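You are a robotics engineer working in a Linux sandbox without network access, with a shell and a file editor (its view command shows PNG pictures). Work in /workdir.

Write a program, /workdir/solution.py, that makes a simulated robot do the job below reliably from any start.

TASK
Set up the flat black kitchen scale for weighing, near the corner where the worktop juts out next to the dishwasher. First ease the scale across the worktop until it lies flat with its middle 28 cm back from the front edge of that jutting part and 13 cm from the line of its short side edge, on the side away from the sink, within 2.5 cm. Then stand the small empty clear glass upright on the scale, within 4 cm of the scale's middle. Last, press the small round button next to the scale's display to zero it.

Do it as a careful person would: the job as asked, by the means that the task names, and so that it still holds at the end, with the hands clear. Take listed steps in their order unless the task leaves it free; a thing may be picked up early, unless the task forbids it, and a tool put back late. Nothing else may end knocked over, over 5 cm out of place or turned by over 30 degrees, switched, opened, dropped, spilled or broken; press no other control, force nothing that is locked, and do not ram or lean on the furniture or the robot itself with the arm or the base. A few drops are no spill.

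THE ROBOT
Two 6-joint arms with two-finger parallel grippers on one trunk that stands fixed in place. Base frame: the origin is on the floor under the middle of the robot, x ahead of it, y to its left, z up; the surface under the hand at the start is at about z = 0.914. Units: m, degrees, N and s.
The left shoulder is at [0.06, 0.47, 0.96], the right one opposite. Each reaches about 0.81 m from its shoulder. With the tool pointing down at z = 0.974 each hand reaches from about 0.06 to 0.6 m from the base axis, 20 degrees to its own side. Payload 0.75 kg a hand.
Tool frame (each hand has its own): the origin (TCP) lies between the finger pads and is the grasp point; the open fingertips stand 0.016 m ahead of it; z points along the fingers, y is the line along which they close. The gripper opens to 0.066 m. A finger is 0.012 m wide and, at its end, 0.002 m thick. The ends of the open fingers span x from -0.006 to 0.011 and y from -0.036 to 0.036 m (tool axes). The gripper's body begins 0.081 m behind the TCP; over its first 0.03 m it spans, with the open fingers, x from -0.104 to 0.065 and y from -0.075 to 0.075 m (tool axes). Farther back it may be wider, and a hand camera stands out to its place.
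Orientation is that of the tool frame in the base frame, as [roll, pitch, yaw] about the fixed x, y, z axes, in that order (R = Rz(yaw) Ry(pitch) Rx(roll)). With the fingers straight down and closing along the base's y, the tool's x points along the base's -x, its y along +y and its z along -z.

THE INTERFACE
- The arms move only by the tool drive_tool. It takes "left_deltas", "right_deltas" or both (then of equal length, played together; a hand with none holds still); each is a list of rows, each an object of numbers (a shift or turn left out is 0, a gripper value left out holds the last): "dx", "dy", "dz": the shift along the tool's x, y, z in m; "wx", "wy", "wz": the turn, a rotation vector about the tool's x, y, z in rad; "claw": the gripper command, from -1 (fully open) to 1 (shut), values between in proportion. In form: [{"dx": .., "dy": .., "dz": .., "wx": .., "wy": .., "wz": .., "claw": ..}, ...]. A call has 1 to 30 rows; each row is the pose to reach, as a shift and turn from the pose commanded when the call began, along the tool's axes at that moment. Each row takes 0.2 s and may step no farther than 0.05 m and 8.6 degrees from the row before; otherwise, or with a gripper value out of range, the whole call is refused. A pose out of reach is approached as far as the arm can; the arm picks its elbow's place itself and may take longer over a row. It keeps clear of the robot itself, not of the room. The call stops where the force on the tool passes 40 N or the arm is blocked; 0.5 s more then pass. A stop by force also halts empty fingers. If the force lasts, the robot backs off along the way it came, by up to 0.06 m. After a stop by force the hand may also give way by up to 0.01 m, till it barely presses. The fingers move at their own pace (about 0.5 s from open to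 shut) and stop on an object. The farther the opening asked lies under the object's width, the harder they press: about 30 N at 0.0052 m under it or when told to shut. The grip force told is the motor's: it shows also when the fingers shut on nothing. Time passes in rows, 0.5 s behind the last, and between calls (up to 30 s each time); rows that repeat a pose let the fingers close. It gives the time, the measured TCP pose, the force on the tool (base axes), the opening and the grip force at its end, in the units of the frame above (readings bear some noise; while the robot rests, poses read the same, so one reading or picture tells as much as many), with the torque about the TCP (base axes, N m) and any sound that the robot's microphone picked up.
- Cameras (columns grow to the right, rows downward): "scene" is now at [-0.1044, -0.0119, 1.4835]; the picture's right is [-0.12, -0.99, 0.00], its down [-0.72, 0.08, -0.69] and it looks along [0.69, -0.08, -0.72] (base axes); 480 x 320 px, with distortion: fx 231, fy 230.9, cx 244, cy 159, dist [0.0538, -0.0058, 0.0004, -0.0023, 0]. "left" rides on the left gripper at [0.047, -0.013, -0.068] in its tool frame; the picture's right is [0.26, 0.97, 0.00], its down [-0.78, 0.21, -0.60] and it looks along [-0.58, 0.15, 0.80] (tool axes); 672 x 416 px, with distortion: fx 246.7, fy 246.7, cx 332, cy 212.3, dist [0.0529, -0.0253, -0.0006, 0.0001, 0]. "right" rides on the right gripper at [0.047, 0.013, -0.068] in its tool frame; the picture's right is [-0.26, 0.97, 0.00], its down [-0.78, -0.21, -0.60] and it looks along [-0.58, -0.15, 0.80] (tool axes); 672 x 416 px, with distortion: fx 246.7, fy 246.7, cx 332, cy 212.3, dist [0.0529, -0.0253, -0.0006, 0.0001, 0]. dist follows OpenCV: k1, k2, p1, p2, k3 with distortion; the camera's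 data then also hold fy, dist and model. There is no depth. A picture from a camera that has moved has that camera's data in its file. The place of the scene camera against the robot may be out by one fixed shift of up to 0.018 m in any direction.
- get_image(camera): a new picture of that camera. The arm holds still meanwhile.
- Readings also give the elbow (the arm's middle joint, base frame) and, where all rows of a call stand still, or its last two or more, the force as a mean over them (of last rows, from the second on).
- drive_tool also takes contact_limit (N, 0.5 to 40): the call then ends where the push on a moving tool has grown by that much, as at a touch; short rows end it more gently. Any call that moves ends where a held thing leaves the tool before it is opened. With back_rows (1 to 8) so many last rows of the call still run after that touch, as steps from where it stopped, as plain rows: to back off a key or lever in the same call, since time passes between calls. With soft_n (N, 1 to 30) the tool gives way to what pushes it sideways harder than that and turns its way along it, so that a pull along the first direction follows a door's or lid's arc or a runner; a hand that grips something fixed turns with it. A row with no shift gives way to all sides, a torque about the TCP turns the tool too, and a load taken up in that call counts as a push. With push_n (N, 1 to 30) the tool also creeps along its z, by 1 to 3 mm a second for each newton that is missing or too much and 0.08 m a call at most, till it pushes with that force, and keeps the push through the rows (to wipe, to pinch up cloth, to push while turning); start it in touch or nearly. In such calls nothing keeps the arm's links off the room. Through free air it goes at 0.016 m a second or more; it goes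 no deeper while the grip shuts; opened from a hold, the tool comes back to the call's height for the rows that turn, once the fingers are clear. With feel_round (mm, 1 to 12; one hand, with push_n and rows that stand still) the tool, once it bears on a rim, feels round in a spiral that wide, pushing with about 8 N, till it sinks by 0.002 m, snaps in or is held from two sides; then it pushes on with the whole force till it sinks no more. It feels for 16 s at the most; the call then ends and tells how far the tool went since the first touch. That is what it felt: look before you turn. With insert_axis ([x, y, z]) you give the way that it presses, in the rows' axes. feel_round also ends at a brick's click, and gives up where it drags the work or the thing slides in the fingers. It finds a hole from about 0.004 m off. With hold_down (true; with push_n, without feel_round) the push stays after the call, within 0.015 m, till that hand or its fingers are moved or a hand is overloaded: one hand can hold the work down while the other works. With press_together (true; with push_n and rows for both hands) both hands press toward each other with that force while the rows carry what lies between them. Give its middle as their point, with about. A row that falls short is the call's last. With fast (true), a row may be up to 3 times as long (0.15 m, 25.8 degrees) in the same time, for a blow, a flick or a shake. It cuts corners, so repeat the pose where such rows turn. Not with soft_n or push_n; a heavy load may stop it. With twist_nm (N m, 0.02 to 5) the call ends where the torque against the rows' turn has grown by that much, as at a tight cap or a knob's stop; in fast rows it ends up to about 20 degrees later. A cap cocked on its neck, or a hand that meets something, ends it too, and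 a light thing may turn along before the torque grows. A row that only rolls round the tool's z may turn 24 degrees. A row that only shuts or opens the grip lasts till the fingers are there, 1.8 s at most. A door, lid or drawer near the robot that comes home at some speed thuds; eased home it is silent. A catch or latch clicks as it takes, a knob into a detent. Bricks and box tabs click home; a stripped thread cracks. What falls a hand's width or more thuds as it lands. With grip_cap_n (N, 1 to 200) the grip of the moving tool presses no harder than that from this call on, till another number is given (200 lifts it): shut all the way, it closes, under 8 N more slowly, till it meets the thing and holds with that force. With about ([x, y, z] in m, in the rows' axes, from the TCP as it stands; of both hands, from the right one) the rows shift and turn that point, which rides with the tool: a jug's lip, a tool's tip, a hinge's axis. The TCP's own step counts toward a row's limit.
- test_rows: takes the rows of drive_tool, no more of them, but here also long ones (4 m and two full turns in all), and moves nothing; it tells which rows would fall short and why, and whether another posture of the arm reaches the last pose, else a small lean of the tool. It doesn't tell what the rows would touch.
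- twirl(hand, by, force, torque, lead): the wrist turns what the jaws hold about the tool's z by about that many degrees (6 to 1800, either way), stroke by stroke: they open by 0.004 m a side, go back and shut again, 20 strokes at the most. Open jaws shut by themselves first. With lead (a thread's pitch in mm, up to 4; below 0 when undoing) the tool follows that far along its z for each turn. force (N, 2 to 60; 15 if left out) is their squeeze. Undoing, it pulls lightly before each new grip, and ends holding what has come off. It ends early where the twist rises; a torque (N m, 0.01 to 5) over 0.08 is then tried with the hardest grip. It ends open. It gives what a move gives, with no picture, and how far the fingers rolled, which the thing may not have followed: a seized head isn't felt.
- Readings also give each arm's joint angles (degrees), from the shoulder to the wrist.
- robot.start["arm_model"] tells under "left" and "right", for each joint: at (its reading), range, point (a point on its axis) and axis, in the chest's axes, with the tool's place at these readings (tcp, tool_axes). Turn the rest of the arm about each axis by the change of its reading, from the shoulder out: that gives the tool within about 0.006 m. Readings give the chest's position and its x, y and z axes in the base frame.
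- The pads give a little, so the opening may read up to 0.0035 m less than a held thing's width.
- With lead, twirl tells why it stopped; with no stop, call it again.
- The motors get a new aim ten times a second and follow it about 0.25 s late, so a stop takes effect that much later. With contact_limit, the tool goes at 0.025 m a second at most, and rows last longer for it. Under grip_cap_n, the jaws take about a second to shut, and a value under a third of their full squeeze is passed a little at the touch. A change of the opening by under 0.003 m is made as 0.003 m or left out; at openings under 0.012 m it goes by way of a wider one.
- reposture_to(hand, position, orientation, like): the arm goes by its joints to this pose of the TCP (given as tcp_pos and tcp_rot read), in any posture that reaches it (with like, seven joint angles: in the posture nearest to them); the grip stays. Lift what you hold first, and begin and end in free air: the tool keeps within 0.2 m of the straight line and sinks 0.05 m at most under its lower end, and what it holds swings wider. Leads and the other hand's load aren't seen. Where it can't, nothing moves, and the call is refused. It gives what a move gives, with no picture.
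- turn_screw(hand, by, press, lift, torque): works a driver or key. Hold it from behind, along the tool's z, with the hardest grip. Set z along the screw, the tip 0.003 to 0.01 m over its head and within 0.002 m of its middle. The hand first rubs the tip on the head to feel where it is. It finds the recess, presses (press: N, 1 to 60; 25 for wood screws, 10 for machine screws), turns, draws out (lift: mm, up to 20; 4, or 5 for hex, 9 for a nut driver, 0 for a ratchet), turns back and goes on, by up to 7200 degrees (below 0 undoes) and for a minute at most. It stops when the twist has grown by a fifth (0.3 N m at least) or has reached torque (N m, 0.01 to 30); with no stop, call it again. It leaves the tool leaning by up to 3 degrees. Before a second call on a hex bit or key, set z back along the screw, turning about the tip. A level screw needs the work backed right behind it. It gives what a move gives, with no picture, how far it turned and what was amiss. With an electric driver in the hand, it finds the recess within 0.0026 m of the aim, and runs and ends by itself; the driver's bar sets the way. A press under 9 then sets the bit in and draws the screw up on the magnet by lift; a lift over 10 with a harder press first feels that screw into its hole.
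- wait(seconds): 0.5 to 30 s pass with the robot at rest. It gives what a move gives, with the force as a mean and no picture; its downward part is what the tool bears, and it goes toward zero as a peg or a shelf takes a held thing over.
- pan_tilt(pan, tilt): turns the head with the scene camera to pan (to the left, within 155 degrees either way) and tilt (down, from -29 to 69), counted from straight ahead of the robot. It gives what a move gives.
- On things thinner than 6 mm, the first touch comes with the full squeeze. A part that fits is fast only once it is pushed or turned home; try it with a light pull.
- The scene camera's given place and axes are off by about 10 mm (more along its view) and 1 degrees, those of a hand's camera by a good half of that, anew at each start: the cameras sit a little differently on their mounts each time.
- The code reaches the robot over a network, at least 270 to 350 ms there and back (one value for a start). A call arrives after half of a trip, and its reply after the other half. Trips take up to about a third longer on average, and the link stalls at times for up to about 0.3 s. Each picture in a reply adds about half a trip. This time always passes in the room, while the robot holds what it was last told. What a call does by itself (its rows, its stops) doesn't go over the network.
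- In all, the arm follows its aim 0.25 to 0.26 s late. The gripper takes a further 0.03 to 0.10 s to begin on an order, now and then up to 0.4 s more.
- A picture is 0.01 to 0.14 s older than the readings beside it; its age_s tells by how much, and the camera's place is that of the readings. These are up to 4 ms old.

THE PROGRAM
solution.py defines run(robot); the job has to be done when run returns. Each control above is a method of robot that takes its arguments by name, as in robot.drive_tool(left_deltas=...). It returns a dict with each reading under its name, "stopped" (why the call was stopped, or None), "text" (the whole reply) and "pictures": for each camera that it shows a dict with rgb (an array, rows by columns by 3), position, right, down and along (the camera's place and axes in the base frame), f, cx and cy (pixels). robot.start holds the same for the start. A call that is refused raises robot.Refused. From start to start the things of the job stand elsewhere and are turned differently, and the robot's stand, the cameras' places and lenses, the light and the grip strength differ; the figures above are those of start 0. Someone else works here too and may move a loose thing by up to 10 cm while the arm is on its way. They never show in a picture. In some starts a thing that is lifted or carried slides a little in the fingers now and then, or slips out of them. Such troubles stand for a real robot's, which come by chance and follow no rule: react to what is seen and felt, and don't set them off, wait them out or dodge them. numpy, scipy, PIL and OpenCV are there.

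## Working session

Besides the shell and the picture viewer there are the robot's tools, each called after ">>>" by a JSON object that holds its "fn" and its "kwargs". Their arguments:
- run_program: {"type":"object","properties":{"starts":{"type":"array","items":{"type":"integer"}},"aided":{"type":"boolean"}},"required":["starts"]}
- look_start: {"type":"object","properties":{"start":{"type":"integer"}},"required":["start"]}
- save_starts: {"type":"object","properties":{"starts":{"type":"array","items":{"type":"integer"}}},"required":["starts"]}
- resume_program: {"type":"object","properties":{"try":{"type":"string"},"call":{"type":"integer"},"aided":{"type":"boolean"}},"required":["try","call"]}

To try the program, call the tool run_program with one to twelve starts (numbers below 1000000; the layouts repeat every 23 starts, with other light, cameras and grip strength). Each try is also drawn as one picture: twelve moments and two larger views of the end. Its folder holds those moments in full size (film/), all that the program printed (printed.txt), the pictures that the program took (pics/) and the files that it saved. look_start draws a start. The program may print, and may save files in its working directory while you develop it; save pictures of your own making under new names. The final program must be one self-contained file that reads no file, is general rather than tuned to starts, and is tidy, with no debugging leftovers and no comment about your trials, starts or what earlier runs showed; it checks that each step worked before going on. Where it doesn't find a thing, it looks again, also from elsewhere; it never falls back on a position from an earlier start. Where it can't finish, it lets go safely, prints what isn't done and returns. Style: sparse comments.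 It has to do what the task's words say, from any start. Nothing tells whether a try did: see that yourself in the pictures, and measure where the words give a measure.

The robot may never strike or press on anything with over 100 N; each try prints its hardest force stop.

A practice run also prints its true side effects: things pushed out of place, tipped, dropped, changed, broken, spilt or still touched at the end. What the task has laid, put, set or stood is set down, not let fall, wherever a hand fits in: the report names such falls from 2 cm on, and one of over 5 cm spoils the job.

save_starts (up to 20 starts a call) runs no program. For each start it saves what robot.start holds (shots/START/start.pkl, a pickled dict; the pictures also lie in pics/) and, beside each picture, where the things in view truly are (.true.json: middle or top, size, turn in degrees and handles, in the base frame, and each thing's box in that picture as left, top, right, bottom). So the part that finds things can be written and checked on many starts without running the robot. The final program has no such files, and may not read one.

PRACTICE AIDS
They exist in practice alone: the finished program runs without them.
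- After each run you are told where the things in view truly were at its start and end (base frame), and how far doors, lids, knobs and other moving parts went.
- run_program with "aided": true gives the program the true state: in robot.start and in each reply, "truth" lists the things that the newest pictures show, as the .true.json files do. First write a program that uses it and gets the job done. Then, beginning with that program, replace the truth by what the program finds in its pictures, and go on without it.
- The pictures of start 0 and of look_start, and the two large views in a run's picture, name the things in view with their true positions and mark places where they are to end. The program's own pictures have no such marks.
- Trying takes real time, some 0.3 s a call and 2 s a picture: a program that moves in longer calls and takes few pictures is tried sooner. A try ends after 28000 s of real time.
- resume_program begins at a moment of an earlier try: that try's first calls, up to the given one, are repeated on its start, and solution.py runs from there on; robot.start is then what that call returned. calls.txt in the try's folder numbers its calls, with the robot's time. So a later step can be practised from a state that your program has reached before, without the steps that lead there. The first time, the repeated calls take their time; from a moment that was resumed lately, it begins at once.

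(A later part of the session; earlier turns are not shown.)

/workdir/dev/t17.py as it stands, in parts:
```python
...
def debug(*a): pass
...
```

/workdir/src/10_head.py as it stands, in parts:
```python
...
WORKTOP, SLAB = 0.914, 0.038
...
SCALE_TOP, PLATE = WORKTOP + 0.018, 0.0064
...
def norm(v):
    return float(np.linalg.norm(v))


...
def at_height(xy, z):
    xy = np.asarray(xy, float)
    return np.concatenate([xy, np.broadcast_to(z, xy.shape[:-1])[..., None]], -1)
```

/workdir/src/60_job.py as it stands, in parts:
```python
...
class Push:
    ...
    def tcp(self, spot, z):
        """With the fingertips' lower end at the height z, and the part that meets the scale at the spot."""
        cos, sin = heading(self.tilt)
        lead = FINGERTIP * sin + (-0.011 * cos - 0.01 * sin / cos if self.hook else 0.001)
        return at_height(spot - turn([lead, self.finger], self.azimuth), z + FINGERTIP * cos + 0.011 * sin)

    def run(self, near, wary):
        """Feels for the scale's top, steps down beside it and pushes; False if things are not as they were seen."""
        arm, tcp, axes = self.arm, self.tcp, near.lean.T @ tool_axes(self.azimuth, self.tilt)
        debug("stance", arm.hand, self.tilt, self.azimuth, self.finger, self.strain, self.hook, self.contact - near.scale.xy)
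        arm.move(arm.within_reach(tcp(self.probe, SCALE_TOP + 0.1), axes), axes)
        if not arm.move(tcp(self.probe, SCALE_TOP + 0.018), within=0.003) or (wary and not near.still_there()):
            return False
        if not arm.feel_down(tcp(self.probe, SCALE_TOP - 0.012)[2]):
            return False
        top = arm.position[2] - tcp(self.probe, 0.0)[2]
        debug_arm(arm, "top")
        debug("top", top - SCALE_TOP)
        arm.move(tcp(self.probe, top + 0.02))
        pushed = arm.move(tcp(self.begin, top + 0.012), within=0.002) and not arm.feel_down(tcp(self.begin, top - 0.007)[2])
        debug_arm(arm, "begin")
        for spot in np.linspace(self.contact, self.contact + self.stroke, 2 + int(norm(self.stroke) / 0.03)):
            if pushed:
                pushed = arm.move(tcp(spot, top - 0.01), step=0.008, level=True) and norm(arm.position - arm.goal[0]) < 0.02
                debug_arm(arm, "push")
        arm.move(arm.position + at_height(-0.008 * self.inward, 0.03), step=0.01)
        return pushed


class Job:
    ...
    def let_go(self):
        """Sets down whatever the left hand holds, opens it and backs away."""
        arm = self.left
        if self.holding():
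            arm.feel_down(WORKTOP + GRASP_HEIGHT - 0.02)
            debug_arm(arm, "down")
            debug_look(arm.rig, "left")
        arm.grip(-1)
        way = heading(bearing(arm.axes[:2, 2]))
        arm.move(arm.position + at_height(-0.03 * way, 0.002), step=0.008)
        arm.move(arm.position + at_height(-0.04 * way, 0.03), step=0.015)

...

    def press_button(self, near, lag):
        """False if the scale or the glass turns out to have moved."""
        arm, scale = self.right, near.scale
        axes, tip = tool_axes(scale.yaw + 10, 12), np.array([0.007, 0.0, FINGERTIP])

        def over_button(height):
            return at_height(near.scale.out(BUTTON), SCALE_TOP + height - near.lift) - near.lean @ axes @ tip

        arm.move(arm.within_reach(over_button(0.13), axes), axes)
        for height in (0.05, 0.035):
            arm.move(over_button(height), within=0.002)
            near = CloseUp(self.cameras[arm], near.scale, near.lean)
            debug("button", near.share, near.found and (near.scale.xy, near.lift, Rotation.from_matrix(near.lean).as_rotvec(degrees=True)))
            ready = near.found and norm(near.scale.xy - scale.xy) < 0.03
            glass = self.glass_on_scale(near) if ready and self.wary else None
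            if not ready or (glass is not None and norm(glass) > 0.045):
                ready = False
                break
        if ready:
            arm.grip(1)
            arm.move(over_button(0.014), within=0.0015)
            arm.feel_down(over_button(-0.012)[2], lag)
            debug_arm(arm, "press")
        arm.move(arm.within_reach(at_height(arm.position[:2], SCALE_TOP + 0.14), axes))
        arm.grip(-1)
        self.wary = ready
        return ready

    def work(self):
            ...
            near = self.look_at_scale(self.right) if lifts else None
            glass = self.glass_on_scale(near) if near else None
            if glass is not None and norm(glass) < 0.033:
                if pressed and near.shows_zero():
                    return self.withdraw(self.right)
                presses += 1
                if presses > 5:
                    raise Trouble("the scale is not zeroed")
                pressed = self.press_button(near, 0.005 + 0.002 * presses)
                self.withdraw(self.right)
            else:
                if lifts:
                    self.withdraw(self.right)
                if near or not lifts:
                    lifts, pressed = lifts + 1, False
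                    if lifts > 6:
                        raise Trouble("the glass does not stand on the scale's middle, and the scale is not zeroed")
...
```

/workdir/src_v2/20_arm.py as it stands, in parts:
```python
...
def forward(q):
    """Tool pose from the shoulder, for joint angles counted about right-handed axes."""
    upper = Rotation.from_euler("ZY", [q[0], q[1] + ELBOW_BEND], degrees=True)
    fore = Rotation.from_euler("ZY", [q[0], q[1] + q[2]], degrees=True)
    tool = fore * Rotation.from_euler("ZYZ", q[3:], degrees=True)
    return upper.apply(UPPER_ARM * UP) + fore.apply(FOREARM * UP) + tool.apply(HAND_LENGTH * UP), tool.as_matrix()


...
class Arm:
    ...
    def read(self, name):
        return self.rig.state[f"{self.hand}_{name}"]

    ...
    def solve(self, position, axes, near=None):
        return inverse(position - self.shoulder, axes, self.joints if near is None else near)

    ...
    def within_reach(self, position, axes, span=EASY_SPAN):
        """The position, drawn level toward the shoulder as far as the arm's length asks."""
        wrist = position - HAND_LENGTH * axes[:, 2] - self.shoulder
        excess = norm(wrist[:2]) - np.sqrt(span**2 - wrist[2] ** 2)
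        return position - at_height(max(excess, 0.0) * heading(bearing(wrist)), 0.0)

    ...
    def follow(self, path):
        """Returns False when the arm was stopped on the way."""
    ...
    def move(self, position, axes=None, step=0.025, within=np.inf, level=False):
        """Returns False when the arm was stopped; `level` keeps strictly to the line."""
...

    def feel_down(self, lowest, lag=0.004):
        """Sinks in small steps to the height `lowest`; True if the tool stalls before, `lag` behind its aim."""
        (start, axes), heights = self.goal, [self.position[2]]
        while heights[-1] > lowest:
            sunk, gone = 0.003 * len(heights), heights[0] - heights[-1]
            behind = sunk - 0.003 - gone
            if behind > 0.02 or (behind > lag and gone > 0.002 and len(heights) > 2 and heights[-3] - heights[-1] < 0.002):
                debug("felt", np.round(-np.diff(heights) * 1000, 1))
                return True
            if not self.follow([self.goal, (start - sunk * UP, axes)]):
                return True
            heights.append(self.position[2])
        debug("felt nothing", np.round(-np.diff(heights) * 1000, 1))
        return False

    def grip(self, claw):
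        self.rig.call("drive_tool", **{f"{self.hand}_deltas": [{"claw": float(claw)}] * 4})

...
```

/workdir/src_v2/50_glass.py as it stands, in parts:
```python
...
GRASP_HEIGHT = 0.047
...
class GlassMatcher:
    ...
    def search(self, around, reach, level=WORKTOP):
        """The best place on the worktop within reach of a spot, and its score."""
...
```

```bash
cd /workdir && python3 dev/s.py 21; grep -h -e stance -e "scale error" -e pushed runs/021_start17/dbg.txt | cut -c1-170; echo; grep -e "on scale" -e TRUTH -e carry -e down runs/021_start17/dbg.txt | tail -22 | cut -c1-170
```

```text
021_start13 E(76,-28,0d) Lt39s st95 ABORT@3 Lt39s ok E(76,-5,-1d) Rt12 st24 ABORT@8 Rt12 ok E(1,-5,1d) g0.57 w55 un0.98 on(0,-2)0.48 on(6,4)0.39 on(6,4)0.38 click E(2,-5,1d) on(4,4)0.48 ink30
021_start17 E(179,-39,0d) close0.48@2 Rt12 st12 ok E(66,-22,-0d) Rt27 st61 ABORT@6 Rt27 ok E(64,-5,-0d) Rt12 st4 ok E(-5,2,-1d) close0.59@13 g0.47 servo0.35@15 servo0.36@16 servo0.37@17 w55 un0.98 E(-1,2,-1d) on(20,16)0.47 on(21,18)0.35 on(21,18)0.34 click E(-2,2,-1d) on(20,16)0.47 ink29
021_start20 E(151,69,1d) Rt12 st11 ok E(150,-6,-1d) Rt12 st6 ok E(57,-2,-1d) Rt12 st6 ok E(-5,6,-1d) g0.54 servo0.37@13 servo0.38@14 w55 un1.00 E(-3,5,-1d) on(-2,-2)0.51 on(2,2)0.35 on(2,2)0.33 click E(-4,5,-1d) on(-2,-2)0.50 ink30
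021_start21 E(129,-6,0d) Rt12 st8 ok E(49,-1,1d) Rt12 st20 ok E(-3,-1,0d) g0.55 w55 un0.99 on(10,2)0.51 on(6,1)0.39 btn0.67@20 on(10,2)0.39 click E(-3,-1,1d) on(10,2)0.49 ink30
021_start22 E(134,-22,1d) Rt12 st76 ABORT@3 E(122,69,6d) Rt12 st13 ok E(129,-12,5d) Rt12 st8 ok E(48,-1,3d) Rt12 st8 ok E(-1,3,0d) g0.55 w54 un0.98 close0.57@24 on(1,-5)0.51 on(0,-6)0.38 btn0.58@26 on(-4,-6)0.37 click E(-0,3,1d) on(-6,-8)0.49 ink29
[1] scale error [ 0.1789 -0.0387] [ 0.3168 -0.1181] 0.392 -0.481 False
[2] stance right 12 0.0 0.0 0.546 False [-0.1102  0.0242]
[3] pushed True right [ 0.107  -0.0396]
[4] scale error [ 0.0655 -0.0216] [ 0.4256 -0.1458] -0.466 -0.384 True
[5] stance right 27 90.0 0.0 0.588 True [0.0006 0.085 ]
[6] pushed False right [-0.0001 -0.0216]
[7] scale error [ 0.0657 -0.0213] [ 0.4265 -0.1473] -0.528 -0.314 True
[8] stance right 27 90.0 0.0 0.588 True [0.0005 0.085 ]
[8] pushed True right [-0.0001 -0.0213]
[9] scale error [ 0.0637 -0.0052] [ 0.4363 -0.1581] -0.3 -0.712 True
[10] stance right 12 0.0 0.0 0.546 False [-0.1099  0.0103]
[11] pushed True right [ 0.0637 -0.006 ]
[12] scale error [-0.0046  0.0022] [ 0.5049 -0.1665] -1.017 -0.709 True
[22] scale error [-0.0013  0.0015] [ 0.4923 -0.1675] -1.052 -0.565 True
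[26] scale error [-0.002   0.0018] [ 0.4928 -0.1693] -0.836 -0.453 True

[0]    TRUTH right scale[ 0.321 -0.122  0.923]y-90t0 glass[0.563 0.086 0.952]y68t0
[4]    TRUTH scene scale[ 0.436 -0.15   0.923]y-91t0 glass[0.563 0.086 0.952]y68t0
[9]    TRUTH scene scale[ 0.435 -0.166  0.923]y-91t0 glass[0.563 0.086 0.952]y68t0
[12]    TRUTH scene scale[ 0.503 -0.174  0.923]y-92t0 glass[0.563 0.086 0.952]y68t0
[19]    TRUTH left scale[ 0.503 -0.174  0.923]y-92t0 glass[0.564 0.081 0.952]y61t2
[19] carry  t 238.4 [0.5729 0.0689 0.984 ] e [1 1 0] q [ -46   32   83   89   25 -100] F [10 -9 -8] w 0.055
[19] carry  t 240.1 [0.5638 0.0307 0.9809] e [ 0  0 -4] q [-48  34  79  88  22 -97] F [-12  13   2] w 0.055
[19] carry  t 241.7 [ 0.5533 -0.0063  1.0029] e [-1  2 -2] q [-49  36  73  78  19 -85] F [-12  12   0] w 0.055
[19] carry  t 243.3 [ 0.5471 -0.0449  1.0052] e [ 1  1 -1] q [-51  40  65  67  16 -72] F [-11  14   2] w 0.055
[19] carry  t 244.9 [ 0.5355 -0.0856  1.0077] e [-1 -1  1] q [-53  44  57  52  15 -55] F [-10  18   2] w 0.055
[19] carry  t 250.5 [ 0.5289 -0.1202  1.0023] e [ 1  2 -6] q [-54  51  46  30  16 -32] F [ 0 -1  4] w 0.055
[19] carry  t 263.0 [ 0.5187 -0.1619  1.0063] e [ 0 -1 -3] q [-55  62  22   8  25  -8] F [-7  9  2] w 0.055
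[20]    TRUTH scene scale[ 0.503 -0.174  0.923]y-92t0 glass[ 0.519 -0.148  1.001]y29t8
[20] down   t 270.7 [ 0.5193 -0.16    0.995 ] e [0 1 6] q [-55  61  28  12  20 -13] F [ 12 -23  -1] w 0.055
[21]    TRUTH left scale[ 0.503 -0.174  0.923]y-92t0 glass[ 0.52  -0.147  0.99 ]y29t8
[22]    TRUTH scene scale[ 0.503 -0.174  0.923]y-92t0 glass[ 0.524 -0.156  0.97 ]y21t0
[23] on scale [0.02  0.016] 0.469
[24] on scale [0.0208 0.0184] 0.349
[25] on scale [0.0208 0.0184] 0.344
[27] on scale [0.02  0.016] 0.473
```

```bash
cd /workdir && for d in runs/016_* runs/017_* runs/019_* runs/020_* runs/021_*; do echo "== $d"; grep -B2 -A1 "\] down " $d/dbg.txt | grep -v "TRUTH scene" | grep -v unmoved | grep -v "\] carry" | cut -c1-150; done
```

```text
== runs/016_start5
[27]    TRUTH left scale[ 0.608 -0.116  0.923]y-91t0 glass[ 0.588 -0.095  0.977]y-157t4
[27] felt [ 5.5 -0.1  0.1  0.2]
[27] down   t 304.0 [ 0.5898 -0.0981  0.9872] e [-1 -2  6] q [-48  61  28  14  23 -16] F [ 18 -25   3] w 0.055
[28]    TRUTH left scale[ 0.608 -0.116  0.923]y-91t0 glass[ 0.589 -0.096  0.971]y-157t3
== runs/017_start0
[22]    TRUTH left scale[ 0.5   -0.119  0.923]y-89t0 glass[ 0.513 -0.114  0.985]y-156t2
[22] felt [ 0.6 -0.9  2.4]
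[22] down   t 188.9 [ 0.5043 -0.1243  0.9935] e [-1  0  0] q [-54  48  52  16  13 -17] F [ 4 -8  4] w 0.055
[23]    TRUTH left scale[ 0.5   -0.119  0.923]y-89t0 glass[ 0.513 -0.114  0.983]y-156t1
== runs/017_start1
[25]    TRUTH left scale[ 0.506 -0.119  0.923]y-90t0 glass[ 0.506 -0.115  0.987]y-31t1
[25] felt [ 8.8  2.2  1.2  4.1 -2.1  2.4  0.6  0.2]
[25] down   t 226.0 [ 0.5115 -0.1187  0.9817] e [ 0  0 -1] q [-54  48  53  19  12 -20] F [ 4 -7  7] w 0.055
[26]    TRUTH left scale[ 0.506 -0.119  0.923]y-90t0 glass[ 0.506 -0.12   0.97 ]y-31t0
== runs/017_start10
[24]    TRUTH left scale[ 0.552 -0.068  0.923]y-90t0 glass[ 0.549 -0.07   0.983]y-100t3
[24] felt [ 2.3  4.5  4.2  0.8  0.3 -0. ]
[24] down   t 230.4 [ 0.5517 -0.0726  0.9875] e [ 0 -1  6] q [-49  45  58  24   9 -25] F [-2  2  7] w 0.054
[25]    TRUTH left scale[ 0.552 -0.068  0.923]y-90t0 glass[ 0.548 -0.071  0.971]y-100t3
== runs/017_start2
[25]    TRUTH left scale[ 0.559 -0.122  0.923]y-89t0 glass[ 0.553 -0.125  0.98 ]y-170t8
[25] felt [-5.3 -1.   8.3 -2.2 -1.6 -0.3]
[25] down   t 242.7 [ 0.5637 -0.123   1.0083] e [ 2  1 13] q [-51  60  27  10  22 -11] F [-4  8 -2] w 0.056
[26]    TRUTH left scale[ 0.559 -0.122  0.923]y-89t0 glass[ 0.554 -0.126  0.982]y-170t10
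== runs/017_start3
[26]    TRUTH left scale[ 0.501 -0.163  0.923]y-105t0 glass[ 0.502 -0.157  1.004]y-38t6
[26] felt [ 2.2 -1.2  0.4  2.1  2.2 -1.6]
[26] down   t 267.8 [ 0.5063 -0.1645  1.0015] e [-1 -1 10] q [-56  59  31  11  20 -12] F [ 12 -20   1] w 0.055
[27]    TRUTH left scale[ 0.501 -0.163  0.923]y-105t0 glass[ 0.502 -0.158  1.   ]y-38t7
== runs/017_start9
[22]    TRUTH left scale[ 0.507 -0.114  0.923]y-92t0 glass[ 0.505 -0.109  0.995]y-30t4
[22] felt [-4.5 -2.   1.3  1.6  2.1  3.3  3.9  2.5  2.5  3.2  4.   2.4  2.2 -0.1 -0.3]
[22] down   t 182.1 [ 0.518  -0.116   0.9756] e [ 0 -3 13] q [-53  49  55  26   8 -27] F [ 1 -5  6] w 0.054
[23]    TRUTH left scale[ 0.507 -0.114  0.923]y-92t0 glass[ 0.505 -0.115  0.972]y-31t7
== runs/019_start11
[22] felt [6.  2.5 2.  1.1 2.9 2.5 2.2 0.2 0.2]
[22] down   t 320.1 [ 0.5565 -0.0697  0.9875] e [-1 -1  7] q [-48  46  58  24   9 -25] F [ 4 -8  7] w 0.056
[23]    TRUTH left scale[ 0.557 -0.066  0.923]y-91t0 glass[ 0.56  -0.067  0.97 ]y-107t1
== runs/019_start12
[12] felt [-1.2 -0.5  3.4  2.8  2.1  0.9  1.7  0.2]
[12] down   t 137.7 [ 0.5557 -0.1208  0.9775] e [ 0 -1 -2] q [-51  58  36  12  17 -13] F [ 15 -21   6] w 0.053
[13]    TRUTH left scale[ 0.553 -0.115  0.923]y-90t0 glass[ 0.554 -0.115  0.971]y131t4
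== runs/019_start4
[15] felt [ 5.9 -0.6  1.8  3.   2.3  0.1  0.4]
[15] down   t 176.9 [ 0.503  -0.1278  0.9865] e [ 0 -1  6] q [-54  48  52  20  11 -21] F [ 1 -2  7] w 0.055
[16]    TRUTH left scale[ 0.504 -0.122  0.923]y-91t0 glass[ 0.505 -0.122  0.97 ]y-35t2
--
[29] felt [2.7 3.1 1.4 3.1 3.2 1.6 0.3]
[29] down   t 311.2 [ 0.5038 -0.1281  0.9864] e [1 1 3] q [-54  49  52  19  12 -19] F [ 3 -8  5] w 0.056
[30]    TRUTH left scale[ 0.505 -0.121  0.923]y-91t0 glass[ 0.507 -0.123  0.97 ]y-50t1
== runs/019_start6
[15] felt [ 2.6 -1.4  3.5  3.1  3.4  3.4  2.7  0.2 -0.1]
[15] down   t 184.8 [ 0.5094 -0.1315  0.9801] e [ 0 -2  6] q [-54  51  50  19  12 -20] F [ 3 -7  7] w 0.055
[16]    TRUTH left scale[ 0.51  -0.126  0.923]y-91t0 glass[ 0.504 -0.133  0.97 ]y154t0
== runs/019_start7
[18] felt [-0.   2.6  3.5  1.3  3.9  1.1  3.5  1.3  0.1]
[18] down   t 208.4 [ 0.5049 -0.1357  0.9825] e [ 1 -1  7] q [-55  51  49  16  12 -17] F [  7 -12   8] w 0.055
[19]    TRUTH left scale[ 0.502 -0.128  0.923]y-91t0 glass[ 0.511 -0.127  0.97 ]y57t1
== runs/019_start8
[18] felt [-0.6  1.8  1.6  0.8  3.2  3.6  4.1  2.1  1.4 -0. ]
[18] down   t 201.1 [ 0.5065 -0.1155  0.9797] e [1 0 5] q [-54  47  57  27   9 -29] F [ 2 -8  5] w 0.055
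[19]    TRUTH left scale[ 0.502 -0.119  0.923]y-91t0 glass[ 0.493 -0.125  0.972]y170t6
== runs/020_start11
[18] felt [ 0.9  0.5 -0.1  2.7  1.4  2.2  1.1  0.3]
[18] down   t 220.7 [ 0.5563 -0.0808  0.9866] e [2 0 5] q [-49  48  53  21  12 -22] F [-1  5  6] w 0.056
[19]    TRUTH left scale[ 0.551 -0.079  0.923]y-94t0 glass[ 0.559 -0.077  0.97 ]y-107t1
== runs/020_start13
== runs/020_start14
[18] felt [ 7.6  2.1  0.3  2.5  2.8  0.4  1.3  2.9  2.5  0.5 -0. ]
[18] down   t 249.6 [ 0.5552 -0.0766  0.9785] e [-2 -1  7] q [-49  47  56  23   9 -24] F [-4  5  7] w 0.055
[19]    TRUTH left scale[ 0.556 -0.071  0.923]y-92t0 glass[ 0.552 -0.076  0.97 ]y-143t2
== runs/020_start15
[15] felt [ 5.7  2.5  2.   4.3  1.6  2.9  3.6  3.2 -0.1 -0.1]
[15] down   t 183.8 [ 0.5094 -0.069   0.9794] e [-1  0  5] q [-56  41  66  77  23 -85] F [ 1 -2  5] w 0.055
[16]    TRUTH left scale[ 0.505 -0.073  0.923]y-90t0 glass[ 0.495 -0.076  0.97 ]y-121t1
--
[28] felt [6.6 1.1 1.1 1.1 0.2]
[28] down   t 325.8 [ 0.5249 -0.0651  0.9864] e [-1  0 -2] q [-55  42  63  70  24 -78] F [ 2 -4  2] w 0.055
[29]    TRUTH left scale[ 0.505 -0.073  0.923]y-90t0 glass[ 0.508 -0.071  0.974]y-119t1
== runs/020_start16
[15] felt [-3.  -0.7  1.1  4.3 -1.3  4.8  0.5  7.2 14.  -0.1 -0.1]
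[15] down   t 202.6 [ 0.5666 -0.1208  0.9775] e [-1 -2  5] q [-50  60  32  13  17 -14] F [ 5 -7  7] w 0.054
[16]    TRUTH left scale[ 0.553 -0.115  0.923]y-89t0 glass[ 0.563 -0.112  0.972]y-119t7
== runs/020_start17
[15] felt [-0.1  2.7 -0.1 -1.5  1.3]
[15] down   t 187.1 [ 0.5075 -0.1658  1.0067] e [-1 -1 13] q [-56  59  29  11  21 -12] F [ 11 -19   2] w 0.054
[16]    TRUTH left scale[ 0.503 -0.17   0.923]y-92t0 glass[ 0.508 -0.153  1.004]y29t9
== runs/020_start18
[15] felt [ 4.2  1.1  1.8  2.4  1.2  3.7  3.   1.4  3.5  2.2 -0.1 -0. ]
[15] down   t 168.5 [ 0.5073 -0.1151  0.9774] e [ 1 -1  8] q [-54  47  57  25   9 -26] F [ 1 -3  6] w 0.054
[16]    TRUTH left scale[ 0.5   -0.116  0.923]y-92t0 glass[ 0.499 -0.112  0.97 ]y-167t2
--
[29] felt [ 0.7 -0.8  1.5  2.1  3.7  2.4  4.2  3.1  1.   0.2]
[29] down   t 296.9 [ 0.5102 -0.1132  0.9775] e [1 1 5] q [-53  47  57  27   9 -28] F [ 1 -3  5] w 0.055
[30]    TRUTH left scale[ 0.5   -0.116  0.923]y-91t0 glass[ 0.504 -0.113  0.972]y-179t6
== runs/020_start19
[15] felt [-0.1 -0.   0.1 -0.  -0.3 -0.   0.1]
[15] down   t 175.8 [ 0.505  -0.1343  1.0029] e [ 1 -2 15] q [-55  49  48  14  14 -15] F [ 1 -1 10] w 0.056
[16]    TRUTH left scale[ 0.505 -0.123  0.923]y-91t0 glass[ 0.515 -0.119  0.97 ]y-84t1
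== runs/021_start13
[19] felt [ 5.8  4.4  0.7  4.7 -0.2  4.9 -0.1  0.2 -0. ]
[19] down   t 239.6 [ 0.5544 -0.119   0.9816] e [-1 -1  5] q [-51  56  38  14  16 -14] F [ 13 -20   7] w 0.054
[20]    TRUTH left scale[ 0.553 -0.117  0.923]y-90t0 glass[ 0.555 -0.113  0.97 ]y-4t2
== runs/021_start17
[20] felt [ 1.   1.9  2.9  0.3  5.8  0.4 -1. ]
[20] down   t 270.7 [ 0.5193 -0.16    0.995 ] e [0 1 6] q [-55  61  28  12  20 -13] F [ 12 -23  -1] w 0.055
[21]    TRUTH left scale[ 0.503 -0.174  0.923]y-92t0 glass[ 0.52  -0.147  0.99 ]y29t8
== runs/021_start20
[18] felt [ 2.9  4.1 -0.1  2.   2.2  5.8  0.4  3.1  3.3  1.3 -0. ]
[18] down   t 229.3 [ 0.5145 -0.1181  0.9793] e [0 0 6] q [-53  48  54  22  10 -23] F [ 5 -9  6] w 0.055
[19]    TRUTH left scale[ 0.504 -0.125  0.923]y-92t0 glass[ 0.502 -0.122  0.97 ]y-16t2
== runs/021_start21
[15] felt [ 5.4  2.5  3.7 -0.  -0.  -0.1]
[15] down   t 180.3 [ 0.5053 -0.1773  0.9833] e [-1 -1  0] q [-56  64  26  12  18 -13] F [ 13 -24   0] w 0.055
[16]    TRUTH left scale[ 0.504 -0.171  0.923]y-90t0 glass[ 0.511 -0.168  0.97 ]y133t2
== runs/021_start22
[21] felt [ 6.9  5.2  3.1  0.1 -0.1 -0.  -0.1]
[21] down   t 267.7 [ 0.5086 -0.1703  0.9795] e [ 2  1 -2] q [-56  62  30  14  17 -15] F [ 14 -28   6] w 0.055
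[22]    TRUTH left scale[ 0.501 -0.173  0.923]y-90t0 glass[ 0.495 -0.179  0.972]y-113t7
```

```bash
cd /workdir && for d in runs/019_* runs/020_* runs/021_*; do grep -A2 "\] felt" $d/dbg.txt | python3 -c "
import sys,re
L=[l.rstrip() for l in sys.stdin]
for i,l in enumerate(L):
    if '] felt' in l:
        nxt=' '.join(L[i+1:i+3])
        kind='top' if re.match(r'\[\d+\] top',L[i+1]) else 'press' if 'press' in L[i+1] else 'begin' if 'begin' in L[i+1] else 'down' if 'down' in L[i+1] else '?'
        if kind in('down',) or (kind=='begin' and 'nothing' in l): continue
        m=re.search(r'\] top (-?[\d.]+)$',L[i+2]) if i+2<len(L) else None
        F=re.search(r'F \[(.*?)\]',L[i+1]); q=re.search(r'q \[(.*?)\]',L[i+1])
        print('$(basename $d)'[2:].replace('start',''),kind,re.sub(r'\s+',' ',l.split('felt')[1]),m.group(1) if m else '', 'Fz',F and F.group(1).split()[2],'q3',q and q.group(1).split()[2])
"; done | sort -k2,2 -s
```

```text
9_11 begin  [ 4.9 2.5 1.8 3.2 0.9 -0.3]  Fz 7 q3 62
9_11 press  [ 1.8 4.7 1.7 2.7 1.6 0.2 -0. ]  Fz 17 q3 66
9_12 press  [ 6.6 4.2 1.9 0.4 -0.1 0.1 -0. ]  Fz 23 q3 79
9_4 press  [ 3.7 3.1 3. 2.1 0.4 0.1 -0. ]  Fz 21 q3 89
9_6 press  [ 4.4 2.5 1.5 0.7 0.1 -0. ]  Fz 21 q3 90
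9_7 press  [ 4.3 2.4 3.3 0.3 0.1 -0. ]  Fz 20 q3 92
9_8 press  [4.1 1.5 2.6 1.5 0.2 0.2]  Fz 17 q3 90
0_11 press  [ 4.3 2.5 3.8 1.6 0.9 -0. -0. ]  Fz 19 q3 69
0_14 press  [ 2.4 6.8 3.5 1. 0.6 0.1 -0. -0. ]  Fz 23 q3 64
0_15 press  [ 3.9 3.3 1.7 1.7 0.1 0.1 -0. ]  Fz 22 q3 81
0_16 press  [ 2.5 2.7 1.7 1.9 0.2 -0. ]  Fz 19 q3 79
0_17 press  [ 3.8 3.1 2.4 1.7 0.9 0.1 -0. ]  Fz 23 q3 98
0_18 press  [10.7 3.2 0.7 1.3 0.5 -0.1 0.1 -0. ]  Fz 24 q3 90
0_18 press  [ 1.2 3.5 3.2 1.8 1.3 0.3 -0. -0. ]  Fz 21 q3 89
0_19 press  [ 6.2 2.6 2.9 2.2 1.1 0.3 -0. -0. ]  Fz 22 q3 89
1_13 press  [ 3.6 6.5 2. 1.5 0.1 0.3 -0. -0. ]  Fz 24 q3 80
1_17 press  [ 4.7 0.9 2.1 1.8 0.3 -0. ]  Fz 22 q3 98
1_20 press  [ 5.2 3.1 2.4 1.6 0.3 -0. -0. ]  Fz 23 q3 91
1_21 press  [ 3.6 0.7 3.7 1.9 1.4 0.4 -0. ]  Fz 21 q3 99
1_22 press  [5.6 4. 1.7 1. 0.1 0.1 0.2]  Fz 29 q3 100
9_11 top  [-0.7 0.9 4.9 2.1 4.9 2.1 0.2 0.1] 0.001 Fz 12 q3 64
9_11 top  [-1.2 3.2 3.5 3.8 1.7 2.8 1.7 0.3 0.3] -0.001 Fz 10 q3 46
9_11 top  [ 5.4 4. 3. 2.6 0.3 1.3 2.3 1.3 -0. ] -0.002 Fz 5 q3 60
9_11 top  [3.6 3.2 3.2 2.5 2.2 1.4 0.3] 0.001 Fz 13 q3 65
9_12 top  [0.6 5.4 2.6 2.1 2.8 3.9 1. 0.2] 0.0 Fz 18 q3 72
9_4 top  [2.2 2.7 2.7 2.8 3.8 1.6 0.1] -0.0 Fz 7 q3 90
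9_4 top  [ 3.4 2.7 1.7 2.8 2.8 3.1 0.3 -0. ] 0.0 Fz 17 q3 80
9_6 top  [4. 2.6 2.6 2.9 2.6 2.2 0.3 0.1] 0.001 Fz 19 q3 96
9_6 top  [ 2.6 3.5 2.4 3.4 2.1 2. 0.2 -0.4] 0.001 Fz 18 q3 82
9_7 top  [7.8 1.8 1. 2.1 3.6 1.5 0.3 0.2] 0.0 Fz 22 q3 107
9_7 top  [3.7 2.3 2.9 2.2 2.7 2.5 0.3 0.1] 0.0 Fz 18 q3 84
9_8 top  [ 6.6 3.5 3.3 3.2 2.9 2.2 0.1 -0. -0.1] -0.001 Fz 22 q3 90
9_8 top  [ 3.4 3.4 3.4 2.6 2.8 2.7 0.2 -0.1] -0.001 Fz 19 q3 80
0_11 top  [5.4 2.1 0.1 2.6 2.3 2.9 0.2 0.3] 0.0 Fz 15 q3 66
0_11 top  [3.8 1.8 4. 2.8 2.7 1.9 0.2 0.1] 0.0 Fz 16 q3 71
0_11 top  [ 7.8 2.4 6.2 1. 0.5 -0. 0.4 0.1] 0.0 Fz 17 q3 64
0_14 top  [2.6 1.9 2.7 3. 2.9 3.8 2.6 1.3 0.3] -0.004 Fz 18 q3 102
0_14 top  [2. 3.9 2.2 2.7 0.9 0.2] 0.004 Fz 18 q3 82
0_14 top  [1.1 0.5 2.3 1.9 3.3 2.7 1. 0.1] 0.004 Fz 18 q3 61
0_15 top  [ 3.1 2.3 3.3 3.9 1. 2. 0.1 -0.1] 0.002 Fz 24 q3 99
0_15 top  [ 0.5 3.2 1. 3.5 2. 3.4 0.4 -0. ] 0.001 Fz 19 q3 74
0_16 top  [ 3.9 3.6 1.5 3. 2.7 1.5 0.5 -0. ] -0.001 Fz 19 q3 81
0_16 top  [8. 0.4 0.8 2.3 3.5 1.6 0.2] -0.0 Fz 17 q3 67
0_17 top  [3.3 3. 2.8 2.9 2.7 1.6 0.2] 0.001 Fz 16 q3 100
0_17 top  [3.1 2.2 3.4 2.3 2.6 2.3 0.2 0.1] 0.001 Fz 19 q3 91
0_18 top  [5.1 2. 2.9 1. 2.2 0.2 0.1] 0.003 Fz 18 q3 85
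0_18 top  [2.7 3.6 3.1 3. 3.1 0.4 0.3] 0.002 Fz 16 q3 78
0_19 top  [5.1 2.4 3.4 3.9 0.3 0.1 0.1] 0.005 Fz 21 q3 89
0_19 top  [5.2 2.3 1.4 3.2 0.3 0.1] 0.004 Fz 17 q3 78
1_13 top  [0.1 3.1 1.9 3.3 3.2 3. 1.9 0.2 0.3] -0.002 Fz 14 q3 64
1_13 top  [4.5 2.2 3.2 2.6 2.4 3.6 0.2 0.3] -0.001 Fz 18 q3 72
1_17 top  [ 4.6 0.9 2.6 2.9 2.9 2.5 0.1 -0. ] 0.0 Fz 21 q3 102
1_17 top  [ 3.7 2.8 2.4 4. 1.9 3.8 2.7 1.7 0.3 -0. ] -0.005 Fz 18 q3 77
1_17 top  [5. 3.2 2.4 3.5 2.6 1.9 0.1 0.2] 0.001 Fz 19 q3 94
1_20 top  [2.3 2.6 3.6 3.1 2.5 2.4 1.2 0.2] -0.002 Fz 20 q3 111
1_20 top  [4.1 3.7 3. 2.9 3.1 1.1 0.2 0.3] 0.001 Fz 20 q3 95
1_20 top  [10.4 3.7 3.8 3.2 3.1 0.4 0.1 0.1 0.2 0.1] 0.001 Fz 21 q3 83
1_21 top  [2.6 2.5 2.7 2.7 4. 2.4 0.2 0.3] -0.0 Fz 18 q3 104
1_21 top  [ 4.8 2.8 3. 3.2 2.8 2.2 0.2 -0. ] -0.0 Fz 20 q3 94
1_22 top  [2.4 3. 1.9 3.5 1.4 0.5] 0.004 Fz 19 q3 110
1_22 top  [1.2 3.1 2.4 2.6 4.7 1.8 0.2 0.1] 0.0 Fz 21 q3 106
1_22 top  [ 3.3 3.3 3.5 2.6 3.5 0.5 -0.1] 0.001 Fz 19 q3 95
```

```bash
cd /workdir && python3 - <<'E'
import re
p='src/20_arm.py'; s=open(p).read()
a=s.index('    def feel_down'); b=s.index('    def grip')
s=s[:a]+'''    def feel_down(self, lowest, steps=2, play=0.002):
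        """Sinks by the shoulder alone to the height `lowest`; True if the tool stands within `play` for `steps` before."""
        q, heights = self.solve(*self.goal), [self.position[2]]
        while heights[-1] > lowest:
            needed = steps if heights[0] - heights[-1] > 0.004 else 6
            if len(heights) > needed and np.ptp(heights[-1 - needed:]) < play or len(heights) > 40:
                debug("felt", np.round(-np.diff(heights) * 1000, 1))
                return True
            q[1] += np.degrees(0.003 / norm(self.position - self.shoulder))
            position, axes = forward(q)
            if not self.follow([self.goal, (self.shoulder + position, axes)]):
                return True
            heights.append(self.position[2])
        debug("felt nothing", np.round(-np.diff(heights) * 1000, 1))
        return False

'''+s[b:]
open(p,'w').write(s)
p='src/60_job.py'; s=open(p).read()
s=s.replace("arm.feel_down(WORKTOP + GRASP_HEIGHT - 0.02)","arm.feel_down(WORKTOP + GRASP_HEIGHT - 0.02, 3, 0.001)")
s=s.replace("arm.move(tcp(self.probe, top + 0.02))","arm.move(tcp(self.probe, top + 0.02), axes)")
s=s.replace("arm.move(tcp(spot, top - 0.01), step=0.008, level=True)","arm.move(tcp(spot, top - 0.01), axes, step=0.008, level=True)")
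s=s.replace("def press_button(self, near, lag):","def press_button(self, near, steps):")
s=s.replace("arm.feel_down(over_button(-0.012)[2], lag)","arm.feel_down(over_button(-0.012)[2], steps, 0.0015)")
s=s.replace("self.press_button(near, 0.005 + 0.002 * presses)","self.press_button(near, 3 if presses < 3 else 4)")
s=s.replace("arm.move(arm.within_reach(at_height(arm.position[:2], SCALE_TOP + 0.14), axes))","arm.move(arm.within_reach(at_height(arm.position[:2], SCALE_TOP + 0.14), axes), axes)")
open(p,'w').write(s)
E
cat > dev/f.py <<'E'
"""touch sequences: python3 dev/f.py RUNNO [kinds]"""
import sys,glob,re
kinds=sys.argv[2:] or ['top','press','begin','down']
for d in sorted(glob.glob(f'/workdir/runs/{int(sys.argv[1]):03d}_*')):
    L=open(d+'/dbg.txt').read().split('\n')
    for i,l in enumerate(L):
        if '] felt' not in l: continue
        kind=L[i+1].split()[1]
        if kind not in kinds or (kind=='begin' and 'nothing' in l): continue
        F=re.search(r'F \[(.*?)\]',L[i+1]); q=re.search(r'q \[(.*?)\]',L[i+1])
        extra=L[i+2].split()[-1] if kind=='top' else (re.search(r'glass\[.*',L[i+2]) or [''])[0] if kind=='down' else ''
        print(d.split('start')[-1],kind,re.sub(r'\s+',' ',l.split('felt')[1]),'Fz',F and F.group(1).split()[2],'q3',q and q.group(1).split()[2],extra)
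E
sh dev/build.sh
```

```text
(no output)
```

>>> {"fn": "run_program", "kwargs": {"starts": [40,26,25,28], "aided": true}}

```text
start 40: the program ran to its end; ended at 289 s after 148 calls; force stops 0; side effects: none; picture: runs/022_start40/film.png
truly, at the start (base frame, m): kitchen scale middle [0.321, -0.122, 0.923], turned -90.0 degrees; near end of the bench top [0.655, -0.095, 0.914], turned -90.0 degrees; juice glass middle [0.563, 0.086, 0.952], turned 68.0 degrees; kitchen scale tare button middle [0.235, -0.177, 0.933], slid to -0.0 (shut 0.0, open 0.002); used dinner plate middle [0.615, -0.41, 0.926], turned -90.0 degrees; dishwasher start button middle [0.377, 0.132, 0.808], slid to -0.0 (shut 0.0, open 0.003); cutlery drawer middle [0.526, -0.34, 0.751], slid to 0.0 (shut 0.0, open 0.59); used cereal bowl middle [0.56, -0.65, 0.948], turned -90.0 degrees; spray trigger middle [0.715, 0.115, 1.144], turned to -0.0 degrees (shut 0.0, open 22.0)
truly, at the end (base frame, m): kitchen scale middle [0.504, -0.169, 0.923], turned -92.0 degrees; near end of the bench top [0.655, -0.095, 0.914], turned -90.0 degrees; juice glass middle [0.511, -0.162, 0.97], turned 24.0 degrees; salad spinner bowl middle [0.588, 0.392, 0.984], turned -90.0 degrees; salad spinner basket middle [0.588, 0.392, 0.977], turned -90.0 degrees; striped tea towel middle [0.478, 0.648, 0.929], its own corners [[0.507, 0.755, 0.843], [0.314, 0.615, 0.861], [0.511, 0.55, 0.921], [0.376, 0.661, 0.941]], 25% lying open; used dinner plate middle [0.615, -0.41, 0.926], turned -90.0 degrees; used cereal bowl middle [0.56, -0.65, 0.948], turned -90.0 degrees; frying pan middle [0.699, 0.47, 0.986], turned 77.0 degrees; printed drying mat middle [0.666, 0.453, 0.917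], turned -90.0 degrees
truly, parts that move: kitchen scale tare button slides from 0 (shut) to 2 (open) mm: -0 at the start, -0 to 2 on the way, -0 at the end; dishwasher start button slides from 0 (shut) to 3 (open) mm: -0 at the start, -0 to -0 on the way, -0 at the end; cutlery drawer slides from 0 (shut) to 590 (open) mm: 0 at the start, 0 to 0 on the way, 0 at the end; spray trigger turns from 0 (shut) to 22 (open) degrees: -0 at the start, -0 to -0 on the way, -0 at the end; dishwasher quick button slides from 0 (shut) to 3 (open) mm: -0 at the start, -0 to -0 on the way, -0 at the end; utensil drawer slides from 0 (shut) to 590 (open) mm: 0 at the start, 0 to 0 on the way, 0 at the end
Done: the scale lies at its place, the glass stands on it and the display reads zero.

start 26: the program ran to its end; ended at 275 s after 141 calls; force stops 0; side effects: none; picture: runs/022_start26/film.png
truly, at the start (base frame, m): kitchen scale middle [0.356, -0.153, 0.923], turned -90.0 degrees; near end of the bench top [0.655, -0.095, 0.914], turned -90.0 degrees; juice glass middle [0.516, 0.135, 0.952], turned -3.0 degrees; kitchen scale tare button middle [0.27, -0.208, 0.933], slid to -0.0 (shut 0.0, open 0.002); salad spinner bowl middle [0.588, 0.392, 0.984], turned -90.0 degrees; salad spinner basket middle [0.588, 0.392, 0.977], turned -90.0 degrees; striped tea towel middle [0.478, 0.648, 0.929], its own corners [[0.507, 0.755, 0.843], [0.314, 0.616, 0.861], [0.511, 0.55, 0.921], [0.376, 0.661, 0.941]], 25% lying open; frying pan middle [0.699, 0.47, 0.986], turned 77.0 degrees; printed drying mat middle [0.666, 0.453, 0.917], turned -90.0 degrees; used dinner plate middle [0.615, -0.41, 0.926], turned -90.0 degrees; dishwasher power button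 middle [0.377, 0.248, 0.808], slid to -0.0 (shut 0.0, open 0.003); cutlery drawer middle [0.526, -0.339, 0.751], slid to 0.0 (shut 0.0, open 0.59); dishwasher quick button middle [0.377, 0.19, 0.808], slid to -0.0 (shut 0.0, open 0.003)
truly, at the end (base frame, m): kitchen scale middle [0.503, -0.171, 0.923], turned -90.0 degrees; near end of the bench top [0.655, -0.095, 0.914], turned -90.0 degrees; juice glass middle [0.506, -0.172, 0.97], turned -39.0 degrees; kitchen scale tare button middle [0.417, -0.226, 0.933], slid to -0.0 (shut 0.0, open 0.002); salad spinner bowl middle [0.588, 0.392, 0.984], turned -90.0 degrees; salad spinner basket middle [0.588, 0.392, 0.977], turned -90.0 degrees; striped tea towel middle [0.478, 0.648, 0.929], its own corners [[0.507, 0.755, 0.843], [0.314, 0.616, 0.861], [0.511, 0.55, 0.921], [0.376, 0.661, 0.941]], 25% lying open; used dinner plate middle [0.615, -0.41, 0.926], turned -90.0 degrees; used cereal bowl middle [0.56, -0.65, 0.948], turned -90.0 degrees; dishwasher power button middle [0.377, 0.248, 0.808], slid to -0.0 (shut 0.0, open 0.003); frying pan middle [0.699, 0.47, 0.986], turned 77.0 degrees; dishwasher quick button middle [0.377, 0.19, 0.808], slid to -0.0 (shut 0.0, open 0.003); printed drying mat middle [0.666, 0.453, 0.917], turned -90.0 degrees
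truly, parts that move: kitchen scale tare button slides from 0 (shut) to 2 (open) mm: -0 at the start, -0 to 2 on the way, -0 at the end; dishwasher power button slides from 0 (shut) to 3 (open) mm: -0 at the start, -0 to -0 on the way, -0 at the end; cutlery drawer slides from 0 (shut) to 590 (open) mm: 0 at the start, 0 to 0 on the way, 0 at the end; dishwasher quick button slides from 0 (shut) to 3 (open) mm: -0 at the start, -0 to -0 on the way, -0 at the end; dishwasher start button slides from 0 (shut) to 3 (open) mm: -0 at the start, -0 to -0 on the way, -0 at the end; spray trigger turns from 0 (shut) to 22 (open) degrees: -0 at the start, -0 to -0 on the way, -0 at the end; utensil drawer slides from 0 (shut) to 590 (open) mm: 0 at the start, 0 to 0 on the way, 0 at the end
Done: the scale lies at its place, the glass stands on it and the display reads zero.

start 25: the program ran to its end; ended at 332 s after 183 calls; force stops 0; side effects: none; picture: runs/022_start25/film.png
truly, at the start (base frame, m): kitchen scale middle [0.443, -0.077, 0.923], turned -90.0 degrees; near end of the bench top [0.705, -0.045, 0.914], turned -90.0 degrees; juice glass middle [0.63, 0.178, 0.952], turned -133.0 degrees; kitchen scale tare button middle [0.357, -0.132, 0.933], slid to -0.0 (shut 0.0, open 0.002); dishwasher start button middle [0.427, 0.182, 0.808], slid to -0.0 (shut 0.0, open 0.003); dishwasher quick button middle [0.427, 0.24, 0.808], slid to -0.0 (shut 0.0, open 0.003); dishwasher power button middle [0.427, 0.298, 0.808], slid to -0.0 (shut 0.0, open 0.003); used dinner plate middle [0.665, -0.36, 0.926], turned -90.0 degrees; cutlery drawer middle [0.576, -0.29, 0.751], slid to 0.0 (shut 0.0, open 0.59)
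truly, at the end (base frame, m): kitchen scale middle [0.554, -0.122, 0.923], turned -90.0 degrees; near end of the bench top [0.705, -0.045, 0.914], turned -90.0 degrees; juice glass middle [0.545, -0.125, 0.97], turned -168.0 degrees; kitchen scale tare button middle [0.468, -0.176, 0.933], slid to -0.0 (shut 0.0, open 0.002); salad spinner bowl middle [0.638, 0.442, 0.984], turned -90.0 degrees; salad spinner basket middle [0.638, 0.442, 0.977], turned -90.0 degrees; dishwasher power button middle [0.427, 0.298, 0.808], slid to -0.0 (shut 0.0, open 0.003); used cereal bowl middle [0.61, -0.6, 0.948], turned -90.0 degrees; striped tea towel middle [0.528, 0.698, 0.929], its own corners [[0.557, 0.805, 0.843], [0.364, 0.665, 0.861], [0.561, 0.6, 0.921], [0.426, 0.711, 0.941]], 25% lying open; dishwasher quick button middle [0.427, 0.24, 0.808], slid to -0.0 (shut 0.0, open 0.003); used dinner plate middle [0.665, -0.36, 0.926], turned -90.0 degrees
truly, parts that move: kitchen scale tare button slides from 0 (shut) to 2 (open) mm: -0 at the start, -0 to 2 on the way, -0 at the end; dishwasher start button slides from 0 (shut) to 3 (open) mm: -0 at the start, -0 to -0 on the way, -0 at the end; dishwasher quick button slides from 0 (shut) to 3 (open) mm: -0 at the start, -0 to -0 on the way, -0 at the end; dishwasher power button slides from 0 (shut) to 3 (open) mm: -0 at the start, -0 to -0 on the way, -0 at the end; cutlery drawer slides from 0 (shut) to 590 (open) mm: 0 at the start, 0 to 0 on the way, 0 at the end; spray trigger turns from 0 (shut) to 22 (open) degrees: -0 at the start, -0 to -0 on the way, -0 at the end; utensil drawer slides from 0 (shut) to 590 (open) mm: 0 at the start, 0 to 0 on the way, 0 at the end
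Done: the scale lies at its place, the glass stands on it and the display reads zero.

start 28: the program ran to its end; ended at 300 s after 155 calls; force stops 0; side effects: none; picture: runs/022_start28/film.png
truly, at the start (base frame, m): kitchen scale middle [0.459, -0.079, 0.923], turned -90.0 degrees; near end of the bench top [0.755, -0.045, 0.914], turned -90.0 degrees; juice glass middle [0.633, 0.206, 0.952], turned -122.0 degrees; kitchen scale tare button middle [0.373, -0.134, 0.933], slid to -0.0 (shut 0.0, open 0.002); dishwasher start button middle [0.477, 0.182, 0.808], slid to -0.0 (shut 0.0, open 0.003); dishwasher quick button middle [0.477, 0.24, 0.808], slid to -0.0 (shut 0.0, open 0.003); dishwasher power button middle [0.477, 0.298, 0.808], slid to -0.0 (shut 0.0, open 0.003)
truly, at the end (base frame, m): kitchen scale middle [0.608, -0.119, 0.923], turned -91.0 degrees; near end of the bench top [0.755, -0.045, 0.914], turned -90.0 degrees; juice glass middle [0.596, -0.103, 0.97], turned -158.0 degrees; kitchen scale tare button middle [0.521, -0.173, 0.933], slid to -0.0 (shut 0.0, open 0.002); salad spinner bowl middle [0.688, 0.442, 0.984], turned -90.0 degrees; salad spinner basket middle [0.688, 0.442, 0.977], turned -90.0 degrees; striped tea towel middle [0.578, 0.698, 0.929], its own corners [[0.607, 0.805, 0.843], [0.414, 0.665, 0.861], [0.611, 0.6, 0.921], [0.476, 0.711, 0.941]], 25% lying open; used cereal bowl middle [0.66, -0.6, 0.948], turned -90.0 degrees
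truly, parts that move: kitchen scale tare button slides from 0 (shut) to 2 (open) mm: -0 at the start, -0 to 2 on the way, -0 at the end; dishwasher start button slides from 0 (shut) to 3 (open) mm: -0 at the start, -0 to -0 on the way, -0 at the end; dishwasher quick button slides from 0 (shut) to 3 (open) mm: -0 at the start, -0 to -0 on the way, -0 at the end; dishwasher power button slides from 0 (shut) to 3 (open) mm: -0 at the start, -0 to -0 on the way, -0 at the end; spray trigger turns from 0 (shut) to 22 (open) degrees: -0 at the start, -0 to -0 on the way, -0 at the end; cutlery drawer slides from 0 (shut) to 590 (open) mm: 0 at the start, 0 to 0 on the way, 0 at the end; utensil drawer slides from 0 (shut) to 590 (open) mm: 0 at the start, 0 to 0 on the way, 0 at the end
Done: the scale lies at its place, the glass stands on it and the display reads zero.
```

```bash
cd /workdir && python3 dev/s.py 22; python3 dev/f.py 22
```

```text
022_start25 E(109,-41,0d) Lt42 st61 ABORT@3 Lt42 ok E(110,-0,-1d) Rt12 st4 ok E(43,-4,1d) Rt12 st6 ok E(-2,3,-0d) g0.49 servo0.38@16 servo0.37@17 w55 un0.99 E(-1,3,-0d) on(-12,-6)0.52 on(-11,-6)0.39 btn0.58@25 on(-4,-4)0.39 click E(-1,2,-0d) on(-10,-6)0.51 ink29
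022_start26 E(146,-17,-0d) Rt12 st12 ok E(54,-2,0d) close0.57@5 Rt12 st13 ok E(-2,-0,0d) g0.55 w55 un0.97 on(5,-2)0.49 on(8,0)0.47 on(2,-2)0.38 click E(-2,-0,0d) on(3,-2)0.47 ink30
022_start28 E(144,-40,0d) Lt45 st87 ABORT@3 E(85,32,-1d) Rt12 st13 ok E(85,-2,-2d) Rt18 st0 ok E(-6,-3,-0d) close0.52@11 g0.54 w55 un0.97 E(-5,-2,0d) on(-14,14)0.50 on(-18,14)0.32 on(-5,18)0.32 click E(-6,-2,0d) on(-14,14)0.49 ink30
022_start40 E(181,-38,-0d) close0.57@2 Rt12 st17 ok E(59,-17,-1d) Rt12 st4 ok E(3,-2,-1d) g0.53 w54 un0.98 E(-3,-2,-2d) on(4,10)0.47 on(15,10)0.35 btn0.67@20 on(7,10)0.33 click E(-3,-1,-2d) on(7,6)0.49 ink30
25 top  [6.3 3.7 0.4 0.9] Fz 6 q3 65 0.006
25 top  [3.4 2.4 5.4 2.3 3.6 0.1 0.1] Fz 7 q3 80 -0.0
25 top  [ 2.5 3.5 3.8 4.1 0.9 2.1 -0. -0. ] Fz 7 q3 64 -0.0
25 down  [ 5.5 3.4 1.2 0.9 3.5 -0. 0.1 0.2] Fz 7 q3 34 glass[ 0.545 -0.126  0.97 ]y-168t2
25 press  [2.7 1.7 4.2 0.3 0.2 0.1] Fz 7 q3 78 
26 top  [3.9 2.6 4.1 4.3 1.4 0.1] Fz 12 q3 99 0.001
26 top  [1.8 2. 3.5 4.1 3.5 0.3 0.1] Fz 14 q3 87 0.001
26 down  [ 4. 3.9 4.7 2.1 1. 7.2 -1.3 3.9 6.3 2. -0.1 -0.3 0.9] Fz 4 q3 20 glass[ 0.505 -0.168  0.972]y-39t7
26 press  [ 3.2 4. 2. 1.6 0.1 -0. 0.1] Fz 18 q3 96 
28 top  [-0.7 3.7 5. 0.2 5.9 0.1 5. 0.8 0.8] Fz 0 q3 59 -0.001
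28 top  [ 6.3 -0. 2.7 5.2 0.8 0.1] Fz 5 q3 69 0.001
28 down  [13.6 -0. -0. 0.2] Fz 1 q3 23 glass[ 0.598 -0.102  0.971]y-158t3
28 press  [6.5 1.3 4.3 0.2 0.7 0.2] Fz 11 q3 61 
40 top  [ 4.2 2.6 4.7 2.6 2.3 1.4 -0. ] Fz 11 q3 100 0.0
40 top  [4.8 4.5 2.6 2.6 0.9 0.1] Fz 1 q3 87 0.001
40 down  [ 2. 5.7 0.8 0.2 -0.6 2.3 1. 7.1 0.4 6.3 4.5 -0.7 2.9 -2.4 0.1 -0.2 0.6] Fz 4 q3 20 glass[ 0.509 -0.16   0.972]y28t7
40 press  [3.3 2.5 1.7 0.1 0.1 0.1] Fz 13 q3 96 
```

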